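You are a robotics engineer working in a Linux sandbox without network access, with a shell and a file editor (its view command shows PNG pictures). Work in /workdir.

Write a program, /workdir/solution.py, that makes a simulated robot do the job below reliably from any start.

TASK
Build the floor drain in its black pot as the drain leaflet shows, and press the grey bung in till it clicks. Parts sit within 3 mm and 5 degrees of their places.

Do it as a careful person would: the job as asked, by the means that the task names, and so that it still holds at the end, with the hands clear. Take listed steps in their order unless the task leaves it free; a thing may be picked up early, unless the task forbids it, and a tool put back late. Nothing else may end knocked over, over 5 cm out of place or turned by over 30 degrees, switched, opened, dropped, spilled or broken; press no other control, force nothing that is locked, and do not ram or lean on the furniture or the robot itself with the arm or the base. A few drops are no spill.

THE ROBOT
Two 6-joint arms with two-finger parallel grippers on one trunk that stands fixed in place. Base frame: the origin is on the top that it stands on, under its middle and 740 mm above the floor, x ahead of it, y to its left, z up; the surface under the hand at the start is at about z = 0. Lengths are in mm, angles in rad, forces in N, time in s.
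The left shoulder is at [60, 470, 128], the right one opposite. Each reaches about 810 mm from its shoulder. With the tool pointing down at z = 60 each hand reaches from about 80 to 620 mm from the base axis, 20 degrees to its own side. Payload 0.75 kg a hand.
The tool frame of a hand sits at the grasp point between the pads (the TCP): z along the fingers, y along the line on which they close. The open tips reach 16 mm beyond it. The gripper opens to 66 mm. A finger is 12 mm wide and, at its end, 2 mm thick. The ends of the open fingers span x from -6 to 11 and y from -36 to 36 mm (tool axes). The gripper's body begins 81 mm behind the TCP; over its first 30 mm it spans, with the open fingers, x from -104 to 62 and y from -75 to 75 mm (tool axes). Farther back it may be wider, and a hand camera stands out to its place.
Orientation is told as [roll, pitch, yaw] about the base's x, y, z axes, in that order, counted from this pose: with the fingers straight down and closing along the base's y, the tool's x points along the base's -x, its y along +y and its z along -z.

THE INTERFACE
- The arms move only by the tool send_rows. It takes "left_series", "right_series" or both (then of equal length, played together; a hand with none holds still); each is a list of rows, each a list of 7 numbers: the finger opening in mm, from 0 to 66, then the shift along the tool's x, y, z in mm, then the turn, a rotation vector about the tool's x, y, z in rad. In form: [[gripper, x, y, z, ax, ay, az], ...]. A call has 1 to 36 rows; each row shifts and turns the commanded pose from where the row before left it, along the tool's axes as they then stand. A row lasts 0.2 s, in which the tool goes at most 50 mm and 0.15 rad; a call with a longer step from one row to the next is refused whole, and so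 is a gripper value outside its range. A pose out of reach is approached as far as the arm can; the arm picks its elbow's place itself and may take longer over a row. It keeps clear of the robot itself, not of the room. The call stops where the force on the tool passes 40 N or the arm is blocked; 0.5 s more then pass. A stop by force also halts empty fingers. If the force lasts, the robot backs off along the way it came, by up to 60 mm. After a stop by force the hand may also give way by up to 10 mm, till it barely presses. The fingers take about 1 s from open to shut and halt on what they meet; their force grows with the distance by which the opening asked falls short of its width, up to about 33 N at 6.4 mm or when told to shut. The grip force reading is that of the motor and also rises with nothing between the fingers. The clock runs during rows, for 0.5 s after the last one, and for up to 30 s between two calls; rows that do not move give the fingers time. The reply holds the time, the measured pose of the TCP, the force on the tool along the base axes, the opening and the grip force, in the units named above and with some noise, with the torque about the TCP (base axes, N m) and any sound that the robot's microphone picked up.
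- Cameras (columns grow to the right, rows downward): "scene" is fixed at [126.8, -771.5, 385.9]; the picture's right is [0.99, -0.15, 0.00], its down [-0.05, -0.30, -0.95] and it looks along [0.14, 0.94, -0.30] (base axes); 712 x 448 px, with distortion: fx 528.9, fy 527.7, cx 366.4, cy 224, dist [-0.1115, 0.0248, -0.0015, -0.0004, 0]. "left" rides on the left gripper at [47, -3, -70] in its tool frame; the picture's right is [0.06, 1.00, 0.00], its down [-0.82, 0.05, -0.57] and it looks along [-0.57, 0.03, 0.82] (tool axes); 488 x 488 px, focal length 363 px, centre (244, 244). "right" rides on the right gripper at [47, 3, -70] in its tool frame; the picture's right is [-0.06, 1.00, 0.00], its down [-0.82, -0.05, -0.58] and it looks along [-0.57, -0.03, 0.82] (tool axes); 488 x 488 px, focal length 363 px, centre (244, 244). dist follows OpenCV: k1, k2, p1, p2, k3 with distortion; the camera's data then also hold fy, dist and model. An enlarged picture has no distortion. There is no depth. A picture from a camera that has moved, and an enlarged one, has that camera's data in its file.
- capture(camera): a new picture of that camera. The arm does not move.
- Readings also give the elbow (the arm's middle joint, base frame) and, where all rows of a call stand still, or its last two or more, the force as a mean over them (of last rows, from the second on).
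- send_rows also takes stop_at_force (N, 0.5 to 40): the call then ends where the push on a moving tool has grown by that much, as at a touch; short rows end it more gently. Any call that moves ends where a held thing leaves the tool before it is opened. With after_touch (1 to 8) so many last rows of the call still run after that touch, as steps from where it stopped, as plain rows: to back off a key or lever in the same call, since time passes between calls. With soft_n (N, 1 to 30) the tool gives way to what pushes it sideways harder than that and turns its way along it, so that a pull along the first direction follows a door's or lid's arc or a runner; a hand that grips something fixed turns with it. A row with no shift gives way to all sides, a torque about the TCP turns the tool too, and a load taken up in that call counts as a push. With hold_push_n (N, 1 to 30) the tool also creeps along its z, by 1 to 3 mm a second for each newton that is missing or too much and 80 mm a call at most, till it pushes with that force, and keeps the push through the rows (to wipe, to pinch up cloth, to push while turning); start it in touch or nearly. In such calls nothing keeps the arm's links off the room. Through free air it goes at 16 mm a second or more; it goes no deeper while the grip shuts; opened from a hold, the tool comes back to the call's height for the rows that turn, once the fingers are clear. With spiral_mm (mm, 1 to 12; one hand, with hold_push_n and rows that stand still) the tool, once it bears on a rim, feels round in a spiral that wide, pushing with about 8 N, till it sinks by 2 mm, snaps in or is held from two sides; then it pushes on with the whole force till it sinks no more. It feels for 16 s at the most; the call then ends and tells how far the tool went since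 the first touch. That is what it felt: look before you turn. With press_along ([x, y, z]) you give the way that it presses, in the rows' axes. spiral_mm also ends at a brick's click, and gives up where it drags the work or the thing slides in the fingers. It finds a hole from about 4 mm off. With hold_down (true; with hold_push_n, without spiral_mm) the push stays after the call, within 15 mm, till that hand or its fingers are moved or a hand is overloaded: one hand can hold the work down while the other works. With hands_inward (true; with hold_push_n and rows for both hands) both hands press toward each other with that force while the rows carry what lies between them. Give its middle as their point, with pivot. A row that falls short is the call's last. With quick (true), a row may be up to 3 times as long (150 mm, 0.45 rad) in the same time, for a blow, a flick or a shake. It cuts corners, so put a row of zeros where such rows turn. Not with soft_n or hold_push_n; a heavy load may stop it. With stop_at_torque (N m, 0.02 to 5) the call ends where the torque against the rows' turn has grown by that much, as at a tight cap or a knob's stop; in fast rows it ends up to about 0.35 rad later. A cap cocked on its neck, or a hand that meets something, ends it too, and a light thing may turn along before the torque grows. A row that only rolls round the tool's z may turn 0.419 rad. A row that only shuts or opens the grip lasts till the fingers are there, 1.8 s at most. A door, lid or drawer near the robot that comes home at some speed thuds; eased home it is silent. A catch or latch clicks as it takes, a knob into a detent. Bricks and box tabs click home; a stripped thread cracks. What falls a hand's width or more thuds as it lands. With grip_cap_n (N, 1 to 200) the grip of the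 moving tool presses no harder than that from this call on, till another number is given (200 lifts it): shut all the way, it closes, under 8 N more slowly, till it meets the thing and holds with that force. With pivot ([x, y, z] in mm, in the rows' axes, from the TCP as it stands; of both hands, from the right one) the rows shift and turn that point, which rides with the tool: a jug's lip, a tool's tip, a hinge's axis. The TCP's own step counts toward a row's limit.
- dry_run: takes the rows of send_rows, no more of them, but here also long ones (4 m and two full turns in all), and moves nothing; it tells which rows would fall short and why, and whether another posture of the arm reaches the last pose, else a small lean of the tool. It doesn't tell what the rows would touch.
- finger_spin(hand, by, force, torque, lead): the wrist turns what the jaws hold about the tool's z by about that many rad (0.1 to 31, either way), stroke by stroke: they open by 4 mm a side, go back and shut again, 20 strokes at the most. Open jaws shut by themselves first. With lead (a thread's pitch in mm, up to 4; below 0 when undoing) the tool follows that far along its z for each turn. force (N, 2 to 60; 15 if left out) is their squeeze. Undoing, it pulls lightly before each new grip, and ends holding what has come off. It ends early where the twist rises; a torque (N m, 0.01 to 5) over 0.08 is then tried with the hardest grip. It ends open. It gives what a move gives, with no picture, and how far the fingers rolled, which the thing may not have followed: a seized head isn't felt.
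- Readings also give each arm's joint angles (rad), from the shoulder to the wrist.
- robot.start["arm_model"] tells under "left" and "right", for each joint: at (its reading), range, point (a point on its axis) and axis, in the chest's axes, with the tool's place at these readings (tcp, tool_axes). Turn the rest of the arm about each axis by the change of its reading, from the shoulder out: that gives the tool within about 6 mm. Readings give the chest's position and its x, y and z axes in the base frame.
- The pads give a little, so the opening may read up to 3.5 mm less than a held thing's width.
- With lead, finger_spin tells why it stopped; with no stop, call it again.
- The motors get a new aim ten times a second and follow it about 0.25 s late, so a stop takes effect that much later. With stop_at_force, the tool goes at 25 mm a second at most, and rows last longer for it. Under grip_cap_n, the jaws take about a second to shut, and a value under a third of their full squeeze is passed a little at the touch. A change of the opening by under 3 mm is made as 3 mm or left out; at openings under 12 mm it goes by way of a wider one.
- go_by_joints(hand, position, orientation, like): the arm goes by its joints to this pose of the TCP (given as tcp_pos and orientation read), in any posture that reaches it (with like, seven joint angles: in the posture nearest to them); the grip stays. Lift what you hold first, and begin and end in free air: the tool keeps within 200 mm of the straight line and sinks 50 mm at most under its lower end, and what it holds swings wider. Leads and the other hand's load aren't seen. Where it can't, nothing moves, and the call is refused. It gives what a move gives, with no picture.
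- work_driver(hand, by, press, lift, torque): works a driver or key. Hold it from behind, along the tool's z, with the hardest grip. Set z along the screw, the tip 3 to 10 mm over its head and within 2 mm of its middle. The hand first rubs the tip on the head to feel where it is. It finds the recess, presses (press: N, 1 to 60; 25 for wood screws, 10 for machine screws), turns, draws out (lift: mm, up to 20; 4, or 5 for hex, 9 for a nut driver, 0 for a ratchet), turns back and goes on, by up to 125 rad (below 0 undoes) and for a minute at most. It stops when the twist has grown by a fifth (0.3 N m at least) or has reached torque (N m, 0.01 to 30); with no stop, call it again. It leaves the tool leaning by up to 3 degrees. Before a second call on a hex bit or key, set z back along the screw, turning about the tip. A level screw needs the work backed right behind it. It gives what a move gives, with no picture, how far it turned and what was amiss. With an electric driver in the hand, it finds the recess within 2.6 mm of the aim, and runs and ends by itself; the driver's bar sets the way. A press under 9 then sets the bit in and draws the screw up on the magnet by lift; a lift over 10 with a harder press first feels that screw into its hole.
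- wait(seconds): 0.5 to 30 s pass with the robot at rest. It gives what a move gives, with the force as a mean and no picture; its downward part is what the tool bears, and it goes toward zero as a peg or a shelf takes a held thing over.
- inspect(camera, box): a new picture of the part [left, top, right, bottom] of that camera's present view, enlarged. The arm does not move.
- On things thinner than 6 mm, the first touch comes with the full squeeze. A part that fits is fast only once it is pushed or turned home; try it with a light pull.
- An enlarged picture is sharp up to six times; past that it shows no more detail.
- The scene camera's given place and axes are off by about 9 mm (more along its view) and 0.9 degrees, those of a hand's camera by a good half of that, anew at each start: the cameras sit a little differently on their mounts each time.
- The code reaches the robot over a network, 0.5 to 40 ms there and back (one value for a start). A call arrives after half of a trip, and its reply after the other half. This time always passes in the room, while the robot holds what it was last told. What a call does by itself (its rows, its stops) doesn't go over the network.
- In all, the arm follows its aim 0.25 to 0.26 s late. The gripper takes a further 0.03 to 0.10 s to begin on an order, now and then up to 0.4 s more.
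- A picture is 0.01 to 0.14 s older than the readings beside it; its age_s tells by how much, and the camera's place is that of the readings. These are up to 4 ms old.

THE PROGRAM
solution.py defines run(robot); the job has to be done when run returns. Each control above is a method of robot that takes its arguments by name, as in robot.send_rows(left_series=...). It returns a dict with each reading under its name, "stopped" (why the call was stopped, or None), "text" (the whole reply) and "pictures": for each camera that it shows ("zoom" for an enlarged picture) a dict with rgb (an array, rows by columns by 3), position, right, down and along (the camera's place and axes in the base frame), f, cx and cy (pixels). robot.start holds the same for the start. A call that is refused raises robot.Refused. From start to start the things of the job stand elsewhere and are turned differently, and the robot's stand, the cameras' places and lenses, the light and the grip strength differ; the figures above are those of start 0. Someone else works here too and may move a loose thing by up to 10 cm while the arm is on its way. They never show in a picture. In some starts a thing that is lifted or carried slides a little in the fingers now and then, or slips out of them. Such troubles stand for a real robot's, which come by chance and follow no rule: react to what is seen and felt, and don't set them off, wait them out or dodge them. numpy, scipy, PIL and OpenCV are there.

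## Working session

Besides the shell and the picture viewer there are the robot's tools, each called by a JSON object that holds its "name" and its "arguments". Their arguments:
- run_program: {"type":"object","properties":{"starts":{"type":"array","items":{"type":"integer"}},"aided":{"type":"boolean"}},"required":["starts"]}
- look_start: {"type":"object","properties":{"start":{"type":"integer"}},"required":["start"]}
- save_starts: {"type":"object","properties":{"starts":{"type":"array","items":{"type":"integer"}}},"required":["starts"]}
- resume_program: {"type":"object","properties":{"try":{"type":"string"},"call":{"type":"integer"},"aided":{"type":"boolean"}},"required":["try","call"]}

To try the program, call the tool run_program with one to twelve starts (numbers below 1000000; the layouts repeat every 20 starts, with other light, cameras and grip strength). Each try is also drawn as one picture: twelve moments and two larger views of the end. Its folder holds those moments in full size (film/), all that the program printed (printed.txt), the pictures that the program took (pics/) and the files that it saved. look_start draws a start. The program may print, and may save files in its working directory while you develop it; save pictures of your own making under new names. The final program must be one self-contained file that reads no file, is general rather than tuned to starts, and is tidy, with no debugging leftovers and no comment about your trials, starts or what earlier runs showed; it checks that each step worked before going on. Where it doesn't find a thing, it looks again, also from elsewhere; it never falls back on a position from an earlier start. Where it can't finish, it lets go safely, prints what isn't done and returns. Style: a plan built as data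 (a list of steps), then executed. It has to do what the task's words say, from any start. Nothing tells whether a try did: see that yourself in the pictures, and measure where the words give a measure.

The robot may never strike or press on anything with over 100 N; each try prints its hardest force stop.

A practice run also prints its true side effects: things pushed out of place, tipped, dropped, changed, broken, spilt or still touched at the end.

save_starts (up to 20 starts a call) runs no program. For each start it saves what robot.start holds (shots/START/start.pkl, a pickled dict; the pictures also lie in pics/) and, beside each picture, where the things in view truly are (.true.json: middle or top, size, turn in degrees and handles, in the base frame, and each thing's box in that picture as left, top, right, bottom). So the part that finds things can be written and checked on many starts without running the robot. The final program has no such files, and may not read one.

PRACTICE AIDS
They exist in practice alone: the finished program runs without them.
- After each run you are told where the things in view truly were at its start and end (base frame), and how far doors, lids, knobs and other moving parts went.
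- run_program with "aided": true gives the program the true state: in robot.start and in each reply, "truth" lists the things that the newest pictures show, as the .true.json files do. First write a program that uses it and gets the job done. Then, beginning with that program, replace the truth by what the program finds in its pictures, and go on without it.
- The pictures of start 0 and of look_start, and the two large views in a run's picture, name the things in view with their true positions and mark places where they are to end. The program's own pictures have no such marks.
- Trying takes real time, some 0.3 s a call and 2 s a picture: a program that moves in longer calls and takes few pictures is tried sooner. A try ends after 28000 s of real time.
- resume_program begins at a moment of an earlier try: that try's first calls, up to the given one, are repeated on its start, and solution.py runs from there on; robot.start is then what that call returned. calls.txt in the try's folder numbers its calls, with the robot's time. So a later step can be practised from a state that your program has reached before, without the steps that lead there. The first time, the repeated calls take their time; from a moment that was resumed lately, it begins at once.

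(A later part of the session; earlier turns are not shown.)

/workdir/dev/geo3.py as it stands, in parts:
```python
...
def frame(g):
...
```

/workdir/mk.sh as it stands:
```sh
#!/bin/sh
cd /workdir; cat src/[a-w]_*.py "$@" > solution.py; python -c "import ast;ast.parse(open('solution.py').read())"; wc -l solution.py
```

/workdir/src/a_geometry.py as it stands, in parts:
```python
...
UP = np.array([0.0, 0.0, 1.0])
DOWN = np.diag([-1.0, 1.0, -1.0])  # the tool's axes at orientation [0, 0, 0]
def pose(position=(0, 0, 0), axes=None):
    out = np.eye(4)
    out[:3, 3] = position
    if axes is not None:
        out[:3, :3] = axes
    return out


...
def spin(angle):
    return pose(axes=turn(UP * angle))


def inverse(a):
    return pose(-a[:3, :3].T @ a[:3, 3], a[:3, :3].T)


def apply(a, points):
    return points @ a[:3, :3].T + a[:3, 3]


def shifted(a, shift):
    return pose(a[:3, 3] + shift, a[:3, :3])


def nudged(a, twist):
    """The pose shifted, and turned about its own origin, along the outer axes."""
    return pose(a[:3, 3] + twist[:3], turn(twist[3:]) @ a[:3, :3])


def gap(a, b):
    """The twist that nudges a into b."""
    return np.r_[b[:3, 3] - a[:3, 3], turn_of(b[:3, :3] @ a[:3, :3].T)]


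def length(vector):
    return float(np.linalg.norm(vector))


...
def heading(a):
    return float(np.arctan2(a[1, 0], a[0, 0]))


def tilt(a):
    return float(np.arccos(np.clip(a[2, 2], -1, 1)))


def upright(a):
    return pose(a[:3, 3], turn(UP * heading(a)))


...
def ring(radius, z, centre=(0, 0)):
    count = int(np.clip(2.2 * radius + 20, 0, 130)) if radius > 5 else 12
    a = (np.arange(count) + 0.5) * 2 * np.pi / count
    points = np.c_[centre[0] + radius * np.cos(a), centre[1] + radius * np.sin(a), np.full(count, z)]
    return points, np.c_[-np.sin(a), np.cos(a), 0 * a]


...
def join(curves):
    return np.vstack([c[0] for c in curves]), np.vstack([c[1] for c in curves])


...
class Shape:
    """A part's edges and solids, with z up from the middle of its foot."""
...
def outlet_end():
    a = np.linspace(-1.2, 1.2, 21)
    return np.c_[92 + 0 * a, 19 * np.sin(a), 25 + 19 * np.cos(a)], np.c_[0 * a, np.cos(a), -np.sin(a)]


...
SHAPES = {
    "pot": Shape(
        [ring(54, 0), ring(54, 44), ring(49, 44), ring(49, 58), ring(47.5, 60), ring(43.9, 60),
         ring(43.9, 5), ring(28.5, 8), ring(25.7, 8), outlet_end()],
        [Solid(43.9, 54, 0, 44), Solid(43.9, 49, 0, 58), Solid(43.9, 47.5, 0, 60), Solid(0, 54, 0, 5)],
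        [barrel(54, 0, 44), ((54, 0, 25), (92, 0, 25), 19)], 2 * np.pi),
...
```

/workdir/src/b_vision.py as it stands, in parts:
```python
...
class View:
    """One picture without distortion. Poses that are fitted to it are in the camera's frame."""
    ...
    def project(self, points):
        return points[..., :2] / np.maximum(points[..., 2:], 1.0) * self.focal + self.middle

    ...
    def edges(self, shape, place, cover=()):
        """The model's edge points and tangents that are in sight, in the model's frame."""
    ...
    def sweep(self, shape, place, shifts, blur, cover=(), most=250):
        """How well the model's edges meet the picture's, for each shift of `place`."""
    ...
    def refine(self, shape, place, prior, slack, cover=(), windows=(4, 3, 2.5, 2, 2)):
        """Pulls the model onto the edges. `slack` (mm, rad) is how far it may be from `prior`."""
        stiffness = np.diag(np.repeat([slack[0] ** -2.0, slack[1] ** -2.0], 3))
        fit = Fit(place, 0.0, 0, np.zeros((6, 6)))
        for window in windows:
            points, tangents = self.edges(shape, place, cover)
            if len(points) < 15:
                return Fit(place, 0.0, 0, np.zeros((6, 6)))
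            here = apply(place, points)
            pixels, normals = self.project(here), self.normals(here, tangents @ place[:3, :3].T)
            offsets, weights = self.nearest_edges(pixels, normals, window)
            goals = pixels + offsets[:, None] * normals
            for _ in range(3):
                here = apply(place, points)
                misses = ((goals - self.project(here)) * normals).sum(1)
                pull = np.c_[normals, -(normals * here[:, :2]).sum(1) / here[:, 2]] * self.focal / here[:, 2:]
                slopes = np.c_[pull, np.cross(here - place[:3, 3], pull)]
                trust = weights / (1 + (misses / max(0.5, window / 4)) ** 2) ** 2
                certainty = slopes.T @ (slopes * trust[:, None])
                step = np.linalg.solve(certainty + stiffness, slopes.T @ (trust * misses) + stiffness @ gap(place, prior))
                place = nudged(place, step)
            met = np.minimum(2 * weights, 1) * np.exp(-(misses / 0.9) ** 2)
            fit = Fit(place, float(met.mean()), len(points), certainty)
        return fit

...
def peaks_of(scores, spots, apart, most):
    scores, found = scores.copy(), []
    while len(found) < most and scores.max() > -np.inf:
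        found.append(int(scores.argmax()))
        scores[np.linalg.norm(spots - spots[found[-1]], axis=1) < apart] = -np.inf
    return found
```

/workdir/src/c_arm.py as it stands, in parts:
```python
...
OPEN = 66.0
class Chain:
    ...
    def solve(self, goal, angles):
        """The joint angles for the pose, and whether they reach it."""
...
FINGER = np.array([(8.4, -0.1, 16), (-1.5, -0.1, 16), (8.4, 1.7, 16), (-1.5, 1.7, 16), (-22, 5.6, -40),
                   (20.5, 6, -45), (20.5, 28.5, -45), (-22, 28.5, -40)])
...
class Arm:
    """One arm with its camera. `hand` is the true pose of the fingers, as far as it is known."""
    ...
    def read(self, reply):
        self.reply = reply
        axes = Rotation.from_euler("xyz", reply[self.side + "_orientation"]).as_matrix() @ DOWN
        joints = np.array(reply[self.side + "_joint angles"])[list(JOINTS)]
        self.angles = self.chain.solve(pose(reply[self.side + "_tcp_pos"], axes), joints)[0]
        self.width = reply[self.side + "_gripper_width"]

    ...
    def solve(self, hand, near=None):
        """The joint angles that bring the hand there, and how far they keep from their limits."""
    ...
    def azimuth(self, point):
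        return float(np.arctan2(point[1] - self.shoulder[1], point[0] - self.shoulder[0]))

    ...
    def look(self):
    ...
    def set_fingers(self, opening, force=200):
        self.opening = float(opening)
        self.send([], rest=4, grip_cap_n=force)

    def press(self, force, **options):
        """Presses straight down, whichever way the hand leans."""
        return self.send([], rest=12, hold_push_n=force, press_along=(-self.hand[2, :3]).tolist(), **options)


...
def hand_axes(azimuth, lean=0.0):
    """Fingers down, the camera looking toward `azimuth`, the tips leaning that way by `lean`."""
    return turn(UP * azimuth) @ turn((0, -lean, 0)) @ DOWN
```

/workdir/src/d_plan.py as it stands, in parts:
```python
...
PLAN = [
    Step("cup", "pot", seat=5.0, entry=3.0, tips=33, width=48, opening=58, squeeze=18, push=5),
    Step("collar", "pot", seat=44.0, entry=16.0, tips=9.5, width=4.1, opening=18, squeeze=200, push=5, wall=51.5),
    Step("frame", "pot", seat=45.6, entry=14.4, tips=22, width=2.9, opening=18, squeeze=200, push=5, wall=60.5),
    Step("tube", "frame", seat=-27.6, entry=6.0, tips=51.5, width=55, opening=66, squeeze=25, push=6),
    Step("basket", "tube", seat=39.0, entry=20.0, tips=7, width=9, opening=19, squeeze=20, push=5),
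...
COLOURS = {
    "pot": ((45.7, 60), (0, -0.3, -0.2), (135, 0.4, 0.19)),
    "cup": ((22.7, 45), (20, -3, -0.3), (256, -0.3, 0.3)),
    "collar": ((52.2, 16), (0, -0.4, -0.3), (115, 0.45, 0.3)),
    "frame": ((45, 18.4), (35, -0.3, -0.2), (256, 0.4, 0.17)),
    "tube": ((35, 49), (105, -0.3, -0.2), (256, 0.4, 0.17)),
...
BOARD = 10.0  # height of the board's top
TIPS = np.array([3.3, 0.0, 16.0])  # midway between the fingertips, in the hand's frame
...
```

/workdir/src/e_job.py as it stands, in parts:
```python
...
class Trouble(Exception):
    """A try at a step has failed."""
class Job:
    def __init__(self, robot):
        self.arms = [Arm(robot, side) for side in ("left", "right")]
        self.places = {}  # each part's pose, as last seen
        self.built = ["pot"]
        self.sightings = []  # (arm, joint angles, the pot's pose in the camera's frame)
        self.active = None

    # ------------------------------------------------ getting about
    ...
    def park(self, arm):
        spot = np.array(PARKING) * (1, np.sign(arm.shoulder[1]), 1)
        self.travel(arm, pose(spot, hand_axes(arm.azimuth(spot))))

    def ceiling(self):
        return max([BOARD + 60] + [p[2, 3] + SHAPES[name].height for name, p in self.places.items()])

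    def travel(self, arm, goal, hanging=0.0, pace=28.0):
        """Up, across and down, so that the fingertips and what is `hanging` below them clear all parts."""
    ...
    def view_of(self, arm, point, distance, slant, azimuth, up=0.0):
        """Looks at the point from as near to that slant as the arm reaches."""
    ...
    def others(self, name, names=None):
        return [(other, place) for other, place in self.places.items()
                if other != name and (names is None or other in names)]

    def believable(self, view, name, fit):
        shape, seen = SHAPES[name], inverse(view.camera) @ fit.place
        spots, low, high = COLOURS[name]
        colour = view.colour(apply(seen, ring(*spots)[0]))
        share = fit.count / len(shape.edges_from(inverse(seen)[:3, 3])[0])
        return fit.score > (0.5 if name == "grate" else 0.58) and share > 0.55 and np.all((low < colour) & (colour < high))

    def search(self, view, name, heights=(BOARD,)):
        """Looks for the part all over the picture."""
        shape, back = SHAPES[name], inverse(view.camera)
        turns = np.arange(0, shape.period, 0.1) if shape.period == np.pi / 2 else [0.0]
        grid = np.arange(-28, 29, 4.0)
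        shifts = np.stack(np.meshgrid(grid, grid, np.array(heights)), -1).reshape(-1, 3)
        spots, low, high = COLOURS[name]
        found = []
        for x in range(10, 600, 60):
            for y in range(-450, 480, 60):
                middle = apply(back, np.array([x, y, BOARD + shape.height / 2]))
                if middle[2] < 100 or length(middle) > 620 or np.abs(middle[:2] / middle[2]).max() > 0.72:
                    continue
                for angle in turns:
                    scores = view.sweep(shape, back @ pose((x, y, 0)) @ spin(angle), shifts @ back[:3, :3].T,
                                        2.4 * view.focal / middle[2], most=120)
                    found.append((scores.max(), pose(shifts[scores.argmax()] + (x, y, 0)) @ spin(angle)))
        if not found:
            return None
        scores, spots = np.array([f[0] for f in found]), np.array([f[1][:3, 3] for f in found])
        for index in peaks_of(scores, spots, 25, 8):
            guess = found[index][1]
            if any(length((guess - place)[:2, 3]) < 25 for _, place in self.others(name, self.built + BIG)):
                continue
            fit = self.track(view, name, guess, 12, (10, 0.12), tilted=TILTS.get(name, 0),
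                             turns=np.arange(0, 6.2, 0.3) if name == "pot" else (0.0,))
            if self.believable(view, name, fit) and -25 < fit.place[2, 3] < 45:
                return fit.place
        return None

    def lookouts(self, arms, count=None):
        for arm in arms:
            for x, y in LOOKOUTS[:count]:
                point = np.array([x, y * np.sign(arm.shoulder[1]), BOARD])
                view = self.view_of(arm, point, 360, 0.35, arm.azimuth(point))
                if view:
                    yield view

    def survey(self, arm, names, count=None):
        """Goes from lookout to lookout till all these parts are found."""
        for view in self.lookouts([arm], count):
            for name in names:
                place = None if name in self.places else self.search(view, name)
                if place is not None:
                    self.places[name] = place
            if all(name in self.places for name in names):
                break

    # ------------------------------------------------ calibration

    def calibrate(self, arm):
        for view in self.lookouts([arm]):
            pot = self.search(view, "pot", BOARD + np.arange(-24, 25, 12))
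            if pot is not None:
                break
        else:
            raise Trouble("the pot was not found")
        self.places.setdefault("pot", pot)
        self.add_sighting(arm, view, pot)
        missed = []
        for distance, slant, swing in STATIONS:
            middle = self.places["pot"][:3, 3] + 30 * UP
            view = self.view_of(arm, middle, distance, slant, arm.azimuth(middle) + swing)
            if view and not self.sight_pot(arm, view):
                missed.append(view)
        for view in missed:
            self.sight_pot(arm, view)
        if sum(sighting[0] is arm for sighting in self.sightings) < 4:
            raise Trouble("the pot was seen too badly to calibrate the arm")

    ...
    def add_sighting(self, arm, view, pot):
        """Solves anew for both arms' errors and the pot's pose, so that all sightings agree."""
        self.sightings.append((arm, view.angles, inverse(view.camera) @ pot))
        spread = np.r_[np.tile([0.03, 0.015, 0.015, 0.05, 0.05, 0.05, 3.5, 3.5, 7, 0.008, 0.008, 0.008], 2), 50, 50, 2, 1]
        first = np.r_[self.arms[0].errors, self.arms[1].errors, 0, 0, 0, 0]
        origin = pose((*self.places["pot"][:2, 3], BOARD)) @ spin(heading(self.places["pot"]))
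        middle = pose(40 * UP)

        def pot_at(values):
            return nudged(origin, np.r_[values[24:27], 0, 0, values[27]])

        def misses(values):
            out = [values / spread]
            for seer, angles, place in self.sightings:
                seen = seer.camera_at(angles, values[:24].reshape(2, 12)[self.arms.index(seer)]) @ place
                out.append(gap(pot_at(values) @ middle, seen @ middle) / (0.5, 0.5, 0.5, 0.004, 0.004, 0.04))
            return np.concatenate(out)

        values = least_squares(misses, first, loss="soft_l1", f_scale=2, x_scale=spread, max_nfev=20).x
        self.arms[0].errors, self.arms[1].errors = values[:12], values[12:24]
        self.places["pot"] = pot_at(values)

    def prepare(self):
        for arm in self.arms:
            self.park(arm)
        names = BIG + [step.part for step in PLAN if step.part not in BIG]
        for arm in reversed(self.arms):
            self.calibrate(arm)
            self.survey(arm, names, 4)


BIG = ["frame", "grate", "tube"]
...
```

```bash
cd /workdir && python - <<'E'
s=open('src/a_geometry.py').read()
s+='''POT_OUTLET = Shape([outlet_end()], SHAPES["pot"].solids, SHAPES["pot"].barrels[1:])
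'''
open('src/a_geometry.py','w').write(s)

s=open('src/b_vision.py').read()
s=s.replace('''        for _ in range(3):
            sizes =''','''        for _ in range(3 if best.score > 0.28 else 0):
            sizes =''')
open('src/b_vision.py','w').write(s)

s=open('src/d_plan.py').read()
s+='''BIG = ["frame", "grate", "tube"]  # looked for first, since their rings could pass for smaller parts
TILTS = {"cup": 0.38, "collar": 0.18}  # how far these may lean where they lie over the board's edge
TRUNK = join([ring(50, z) for z in (60, 150, 300, 450)])[0]
BODY = np.array([(x, y, -81) for x in (-104, -50, 0, 62) for y in (-75, 0, 75)]
                + [(x, y, -58) for x in (35, 80) for y in (-25, 25)])  # the gripper's body and its camera
'''
open('src/d_plan.py','w').write(s)

s=open('src/e_job.py').read()
s=s[:s.index('\n\nBIG = [')]
s=s.replace('''        spots, low, high = COLOURS[name]
        found = []''','''        found = []''')
s=s.replace('''peaks_of(scores, spots, 25, 8):
            guess = found[index][1]
            if any(length((guess - place)[:2, 3]) < 25 for _, place in self.others(name, self.built + BIG)):
                continue
            fit = self.track(view, name, guess, 12, (10, 0.12), tilted=TILTS.get(name, 0),
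                             turns=np.arange(0, 6.2, 0.3) if name == "pot" else (0.0,))
''','''peaks_of(scores, spots, 25, 7):
            guess = found[index][1]
            if any(length((guess - place)[:2, 3]) < 0.6 * (shape.radius + SHAPES[other].radius)
                   for other, place in self.others(name, self.built + BIG)):
                continue
            fit = self.track(view, name, guess, 12, (10, 0.12), tilted=TILTS.get(name, 0))
''')
a=s.index('    def survey(');b=s.index('    # ------------------------------------------------ calibration')
s=s[:a]+'''    def survey(self, arms, names, count=None):
        """Goes from lookout to lookout till all these parts are found."""
        for view in self.lookouts(arms, count):
            for name in names:
                place = None if name in self.places else self.search(view, name)
                if place is not None:
                    self.confirm(name, place)
            if all(name in self.places for name in names):
                break

    def confirm(self, name, place):
        """A second look from elsewhere tells a part from its picture on the leaflet."""
        middle = apply(place, UP * SHAPES[name].height / 2)
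        view = self.view_of(self.active, middle, 340, 0.4, self.active.azimuth(middle) + 0.4)
        if view:
            fit = self.track(view, name, place, 14, (10, 0.12), self.others(name), tilted=TILTS.get(name, 0) / 2)
            if self.believable(view, name, fit):
                self.places[name] = fit.place

'''+s[b:]
s=s.replace('''        self.places.setdefault("pot", pot)
        self.add_sighting(arm, view, pot)
''','''        self.places.setdefault("pot", pot)
        self.add_sighting(arm, view, pot)
''')
s=s.replace('''        self.sightings.append((arm, view.angles, inverse(view.camera) @ pot))
''','''        seen = inverse(view.camera) @ pot
        headings = np.arange(len(self.outlet_votes)) * 2 * np.pi / len(self.outlet_votes)
        self.outlet_votes += [view.sweep(POT_OUTLET, seen @ spin(a - heading(pot)), np.zeros((1, 3)), 1.75)[0]
                              for a in headings]
        self.sightings.append((arm, view.angles, seen))
''')
s=s.replace('''0.008], 2), 50, 50, 2, 1]
        first = np.r_[self.arms[0].errors, self.arms[1].errors, 0, 0, 0, 0]
        origin = pose((*self.places["pot"][:2, 3], BOARD)) @ spin(heading(self.places["pot"]))
        middle = pose(40 * UP)

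        def pot_at(values):
            return nudged(origin, np.r_[values[24:27], 0, 0, values[27]])
''','''0.008], 2), 50, 50, 2]
        first = np.r_[self.arms[0].errors, self.arms[1].errors, 0, 0, 0]
        origin = np.r_[self.places["pot"][:2, 3], BOARD]
''')
s=s.replace('''                out.append(gap(pot_at(values) @ middle, seen @ middle) / (0.5, 0.5, 0.5, 0.004, 0.004, 0.04))
''','''                out += [(apply(seen, 40 * UP) - 40 * UP - origin - values[24:]) / 0.5, seen[:2, 2] / 0.004]
''')
s=s.replace('''        self.places["pot"] = pot_at(values)
''','''        self.places["pot"] = pose(origin + values[24:]) @ spin(headings[self.outlet_votes.argmax()])
''')
s=s.replace('''        self.active = None
''','''        self.outlet_votes = np.zeros(360)  # how well each heading of the pot's outlet fits the sightings
        self.active = None
''')
s=s.replace('''        for arm in reversed(self.arms):
            self.calibrate(arm)
            self.survey(arm, names, 4)
''','''        for arm in reversed(self.arms):
            self.calibrate(arm)
        self.survey(self.arms, names, 4)
''')
s+='''
    # ------------------------------------------------ choosing how to hold a part

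    def grip(self, step, side, lean):
        """The hand's pose in the part's frame."""
        axes = hand_axes(0, lean)
        return pose(np.array([0, side * step.wall, step.tips + 5 * np.sin(lean)]) - axes @ TIPS, axes)

    def turnings(self, name, place):
        """All poses that the part could as well be in."""
        step = SHAPES[name].period or np.pi / 9
        return [place @ spin(angle) for angle in np.arange(0, 2 * np.pi - 0.01, step)]

    def clearance(self, hand, opening, name):
        """How near the hand comes to other things, sideways, when it comes down there."""
        fingers = [(FINGER[3] + share * (corner - FINGER[3]) + (0, opening / 2, 0)) * (1, side, 1)
                   for corner in FINGER[4:] for share in (0, 0.3, 0.6, 1) for side in (-1, 1)]
        ours = apply(hand, np.vstack([fingers, BODY]))
        theirs = np.vstack([TRUNK] + [apply(place, SHAPES[other].points[::2]) for other, place in self.others(name)])
        apart = np.linalg.norm(ours[:, None, :2] - theirs[None, :, :2], axis=2)
        return apart[ours[:, None, 2] < theirs[None, :, 2] + 5].min(initial=99)

    def posture_cost(self, arm, hand, rise):
        (angles, room), (_, room_above) = arm.solve(hand), arm.solve(shifted(hand, UP * rise))
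        return 0.3 * angles[5] ** 2 + 4 * max(0, 0.3 - room_above) if min(room, room_above) > 0 else np.inf

    def best_seat(self, step, arm, grip):
        """Of the ways to turn the part in its seat, the easiest for the arm: (cost, pose)."""
        rise = self.ceiling() + 18 - self.seat(step)[2, 3]
        return min(((self.posture_cost(arm, seat @ grip, rise), seat)
                    for seat in self.turnings(step.part, self.seat(step))), key=lambda option: option[0])

    def best_pick(self, step, arm, grip):
        place = self.places[step.part]
        place = place if tilt(place) > 0.06 else upright(place)
        options = []
        for turned in self.turnings(step.part, place):
            hand = turned @ grip
            cost = self.posture_cost(arm, hand, self.ceiling() + 18 - place[2, 3])
            if cost < np.inf:
                options.append((cost + max(0, 15 - self.clearance(hand, step.opening, step.part)) / 3, hand))
        return min(options, key=lambda option: option[0], default=(np.inf, None))

    def choose(self, step):
        """The arm and the grip that serve both to take the part and to fit it."""
        for lean in (0.0, 0.15, 0.3, 0.45):
            options = [(self.best_seat(step, arm, grip)[0] + self.best_pick(step, arm, grip)[0], arm, grip)
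                       for arm in self.arms
                       for grip in [self.grip(step, side, lean) for side in ((-1, 1) if step.wall else (0,))]]
            cost, arm, grip = min(options, key=lambda option: option[0])
            if cost < np.inf:
                return arm, grip
        raise Trouble("it is out of reach")

    def seat(self, step):
        return shifted(upright(self.places[step.base]), UP * step.seat)

    # ------------------------------------------------ the steps

    def pick(self, step):
        name, shape = step.part, SHAPES[step.part]
        arm, grip = self.choose(step)
        middle = apply(self.places[name], UP * shape.height / 2)
        view = self.view_of(arm, middle, 210, 0.4, heading(self.best_pick(step, arm, grip)[1][:3, :3] @ DOWN), 0.2)
        fit = self.track(view, name, self.places[name], 16, (10, 0.1), self.others(name), tilted=TILTS.get(name, 0) / 2)
        if not self.believable(view, name, fit):
            raise Trouble("it is no longer where it was seen")
        self.places[name] = fit.place
        hand = self.best_pick(step, arm, grip)[1]
        above = shifted(hand, fit.place[:3, 2] * (shape.height - step.tips + 22))
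        self.travel(arm, above)
        view = arm.look()
        fit = self.track(view, name, fit.place, 5, (1.5, 0.02), self.others(name))
        if fit.score < 0.4:
            raise Trouble("it is no longer where it was seen")
        hand = shifted(hand, apply(fit.place, UP * step.tips) - apply(self.places[name], UP * step.tips))
        self.places[name] = fit.place
        arm.set_fingers(step.opening)
        arm.settle(shifted(hand, fit.place[:3, 2] * (shape.height - step.tips + 6)), TIPS, 1.0, 2.0)
        if arm.move(hand, 4, stop_at_force=14):
            raise Trouble("the fingers met something on their way down")
        arm.settle(hand, TIPS, 1.2, 1.0)
        arm.set_fingers(0, step.squeeze)
        held = inverse(arm.hand) @ hand @ inverse(grip)
        arm.move(shifted(arm.hand, UP * 45), 8)
        del self.places[name]
        return arm, held

    def look_in_hand(self, step, arm, held):
        view = arm.look()
        hand = view.camera @ arm.fingers
        fit = self.track(view, step.part, hand @ held, 6, (3, 0.06))
        if fit.score < 0.4:
            raise Trouble("it has left the fingers")
        return view, inverse(hand) @ fit.place

    def place(self, step, arm, held):
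        view, held = self.look_in_hand(step, arm, held)
        seat = self.best_seat(step, arm, inverse(held))[1]
        hanging = step.tips
        self.travel(arm, shifted(seat, UP * (step.entry + 14)) @ inverse(held), hanging, 18)
        view, held = self.look_in_hand(step, arm, held)
        fit = self.track(view, step.base, self.places[step.base], 5, (1.5, 0.01),
                         self.others(step.base, self.built) + [(step.part, view.camera @ arm.fingers @ held)])
        if fit.score > 0.5 and fit.count > 120:
            top = UP * (step.seat + step.entry)
            seat = shifted(seat, apply(fit.place, top) - apply(upright(self.places[step.base]), top))
        arm.settle(shifted(seat, UP * (step.entry + 3)) @ inverse(held), held[:3, 3])
        view, held = self.look_in_hand(step, arm, held)
        self.insert(step, arm, held, seat)
        arm.set_fingers(step.opening)
        arm.move(shifted(arm.hand, UP * (self.ceiling() + 20 - apply(arm.hand, TIPS)[2])), 8)
        arm.set_fingers(OPEN)
        self.places[step.part] = seat

    def insert(self, step, arm, held, seat):
        arm.press(step.push, spiral_mm=3)

    def check(self, step, arm):
        seat = self.places[step.part]
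        middle = apply(seat, UP * SHAPES[step.part].height / 2)
        view = self.view_of(arm, middle, 180, 0.45, arm.azimuth(middle), 0.15)
        fit = self.track(view, step.part, seat, 10, (6, 0.06), self.others(step.part, self.built))
        self.places[step.part] = fit.place
        self.built.append(step.part)


def run(robot):
    job = Job(robot)
    job.prepare()
    for step in PLAN:
        arm, held = job.pick(step)
        job.place(step, arm, held)
        job.check(step, arm)
    job.park(arm)
'''
open('src/e_job.py','w').write(s)
E
cat > dev/x_dev.py <<'E'


# ---- development only
import pickle,time,traceback
np.set_printoptions(linewidth=200,suppress=True,precision=1)
_LOG=open('dev.txt','w');_N=[0];_T={};_CLOCK=[0];_SHOTS=[]
_NAMES={'drain pot':'pot','trap cup':'cup','rubber collar':'collar','square frame':'frame','dip tube':'tube','hair basket':'basket','steel grate':'grate','hose bung':'bung'}
D6=np.array([1,1,1,57.3,57.3,57.3])
def L(*a): print('[%d %.0fs]'%(_N[0],_CLOCK[0]),*a,file=_LOG,flush=True)
def _truth(n):
    t=_T.get(n);return '' if t is None else 'TRUE c%s foot%s yaw%s tilt%s'%(t['centre'],t['foot_top_z'][0],t['yaw'],t['tilt'])
_track=Job.track
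def track(self,view,name,guess,reach,slack,cover=(),**o):
    f=_track(self,view,name,guess,reach,slack,cover,**o)
    import sys;who=sys._getframe(1).f_code.co_name
    if who not in('search',):
        L('  see',who,name,'%.2f n%d'%(f.score,f.count),'at',f.place[:3,3],'tilt %.1f'%(57.3*tilt(f.place)),'moved',gap(guess,f.place)*D6,_truth(name))
        if who not in('sight_pot',):
            im=cv2.resize((255*(view.rgb/255.)**.7*(0.6+0.4*view.free[...,None])).astype(np.uint8),None,fx=1.5,fy=1.5,interpolation=cv2.INTER_CUBIC);b=inverse(view.camera)
            P,_=view.edges(SHAPES[name],b@f.place,[(SHAPES[k],b@p) for k,p in cover])
            for q in view.project(apply(b@f.place,P)): cv2.circle(im,tuple(int(a) for a in ((q+.5)*1.5-.5)*16),12,(255,0,0),-1,cv2.LINE_AA,4)
            cv2.putText(im,'%d %s %s %.2f'%(_N[0],who,name,f.score),(5,20),0,.7,(255,255,0),2)
            cv2.imwrite('o_%03d_%s_%s.jpg'%(_N[0],who,name),im[...,::-1])
            _SHOTS.append(dict(n=_N[0],who=who,name=name,pic=view.pic,free=view.free,camera=view.camera,guess=guess,reach=reach,slack=slack,cover=cover,o=o,place=f.place,score=f.score))
    return f
Job.track=track
_vi=View.__init__
def vi(self,p): _vi(self,p);self.pic=p
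View.__init__=vi
_settle=Arm.settle
def settle(self,goal,point,*a,**k):
    n=_N[0];r=_settle(self,goal,point,*a,**k);h=self.hand
    L('  settle',r,_N[0]-n,gap(shifted(h,h[:3,:3]@point),shifted(goal,goal[:3,:3]@point))*D6);return r
Arm.settle=settle
_move=Arm.move
def move(self,goal,*a,**k):
    r=_move(self,goal,*a,**k);e=gap(goal,self.hand)*D6
    if r or k or length(e[:3])>6: L('  move',self.side,goal[:3,3],r and r[:40],e,'F',self.reply[self.side+'_wrist_force'],'bias',self.bias*1e3)
    return r
Arm.move=move
_sf=Arm.set_fingers
def sf(self,*a,**k):
    h=self.hand;_sf(self,*a,**k);L('  fingers',a,self.width,self.reply[self.side+'_grasp_force'],gap(h,self.hand)[:3])
Arm.set_fingers=sf
_ins=Job.insert
def ins(self,step,arm,held,seat,*a,**k):
    L('  before',gap(seat,arm.hand@held)*D6);r=_ins(self,step,arm,held,seat,*a,**k);L('  after',gap(seat,arm.hand@held)*D6,arm.reply[arm.side+'_wrist_force']);return r
Job.insert=ins
_ch=Job.choose
def ch(self,step):
    r=_ch(self,step);L('STEP',step.part,r[0].side,'lean %.2f'%(np.pi-tilt(r[1])));return r
Job.choose=ch
_run=run
def run(robot):
    for name in('send_rows','capture','go_by_joints','wait','inspect'):
        def wrapped(_f=getattr(robot,name),_name=name,**k):
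            r=_f(**k);_N[0]+=1;_CLOCK[0]=r.get('clock',_CLOCK[0])
            for t in r.get('truth') or []:
                if t['name'] in _NAMES: _T[_NAMES[t['name']]]=t
            if _name!='capture':
                extra=[l for l in r['text'].split('\n') if not l.startswith(('left_','right_','chest','clock'))]
                keys={k:v for k,v in r.items() if not k.startswith(('left_','right_','chest','clock','text','truth','pictures','stopped'))}
                if extra or keys: L('  text',' | '.join(extra)[:330],keys or '')
            return r
        setattr(robot,name,wrapped)
    t=time.time()
    try: _run(robot)
    except Exception: L(traceback.format_exc());print(traceback.format_exc()[-300:])
    L('real %.0f s'%(time.time()-t));pickle.dump(_SHOTS,open('shots.pkl','wb'))
E
./mk.sh dev/x_dev.py
```

```text
1090 solution.py
```

{"name": "run_program", "arguments": {"starts": [0], "aided": true}}

```text
start 0: the program ran to its end; ended at 608 s after 304 calls; force stops 0; side effects: none; picture: runs/010_start0/film.png
truly, at the start (base frame, mm): trap cup middle [303.0, 187.0, 33.0], turned -16.0 degrees; rubber collar middle [194.0, 256.0, 18.0], turned 12.0 degrees; square frame middle [420.0, 200.0, 28.0], turned -90.0 degrees; dip tube middle [255.0, -135.0, 40.0], turned -90.0 degrees; hair basket middle [245.0, -260.0, 19.0], turned -90.0 degrees; steel grate middle [415.0, -145.0, 26.0], turned -90.0 degrees; hose bung middle [317.0, -263.0, 25.0], turned 27.0 degrees; drain pot middle [329.0, 0.0, 40.0], turned -90.0 degrees; drain board middle [340.0, 0.0, 13.0], turned -90.0 degrees; drain leaflet middle [610.0, 0.0, 133.0], turned -90.0 degrees; microfibre cloth middle [409.0, -483.0, 20.0], its own corners [[382.0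, -383.0, 3.0], [389.0, -523.0, 2.0], [377.0, -576.0, 27.0], [500.0, -371.0, 2.0]], 31% lying open
truly, at the end (base frame, mm): trap cup middle [311.0, 0.0, 38.0], turned -23.0 degrees; rubber collar middle [196.0, 256.0, 18.0], turned 12.0 degrees; square frame middle [312.0, -1.0, 74.0], turned -88.0 degrees; dip tube middle [313.0, 0.0, 57.0], turned -67.0 degrees; steel grate middle [305.0, -1.0, 98.0], turned 2.0 degrees; hose bung middle [304.0, -2.0, 114.0], turned 58.0 degrees; microfibre cloth middle [409.0, -483.0, 20.0], its own corners [[382.0, -383.0, 3.0], [389.0, -523.0, 2.0], [377.0, -576.0, 27.0], [500.0, -371.0, 2.0]], 31% lying open; drain pot middle [329.0, 0.0, 40.0], turned -90.0 degrees
```

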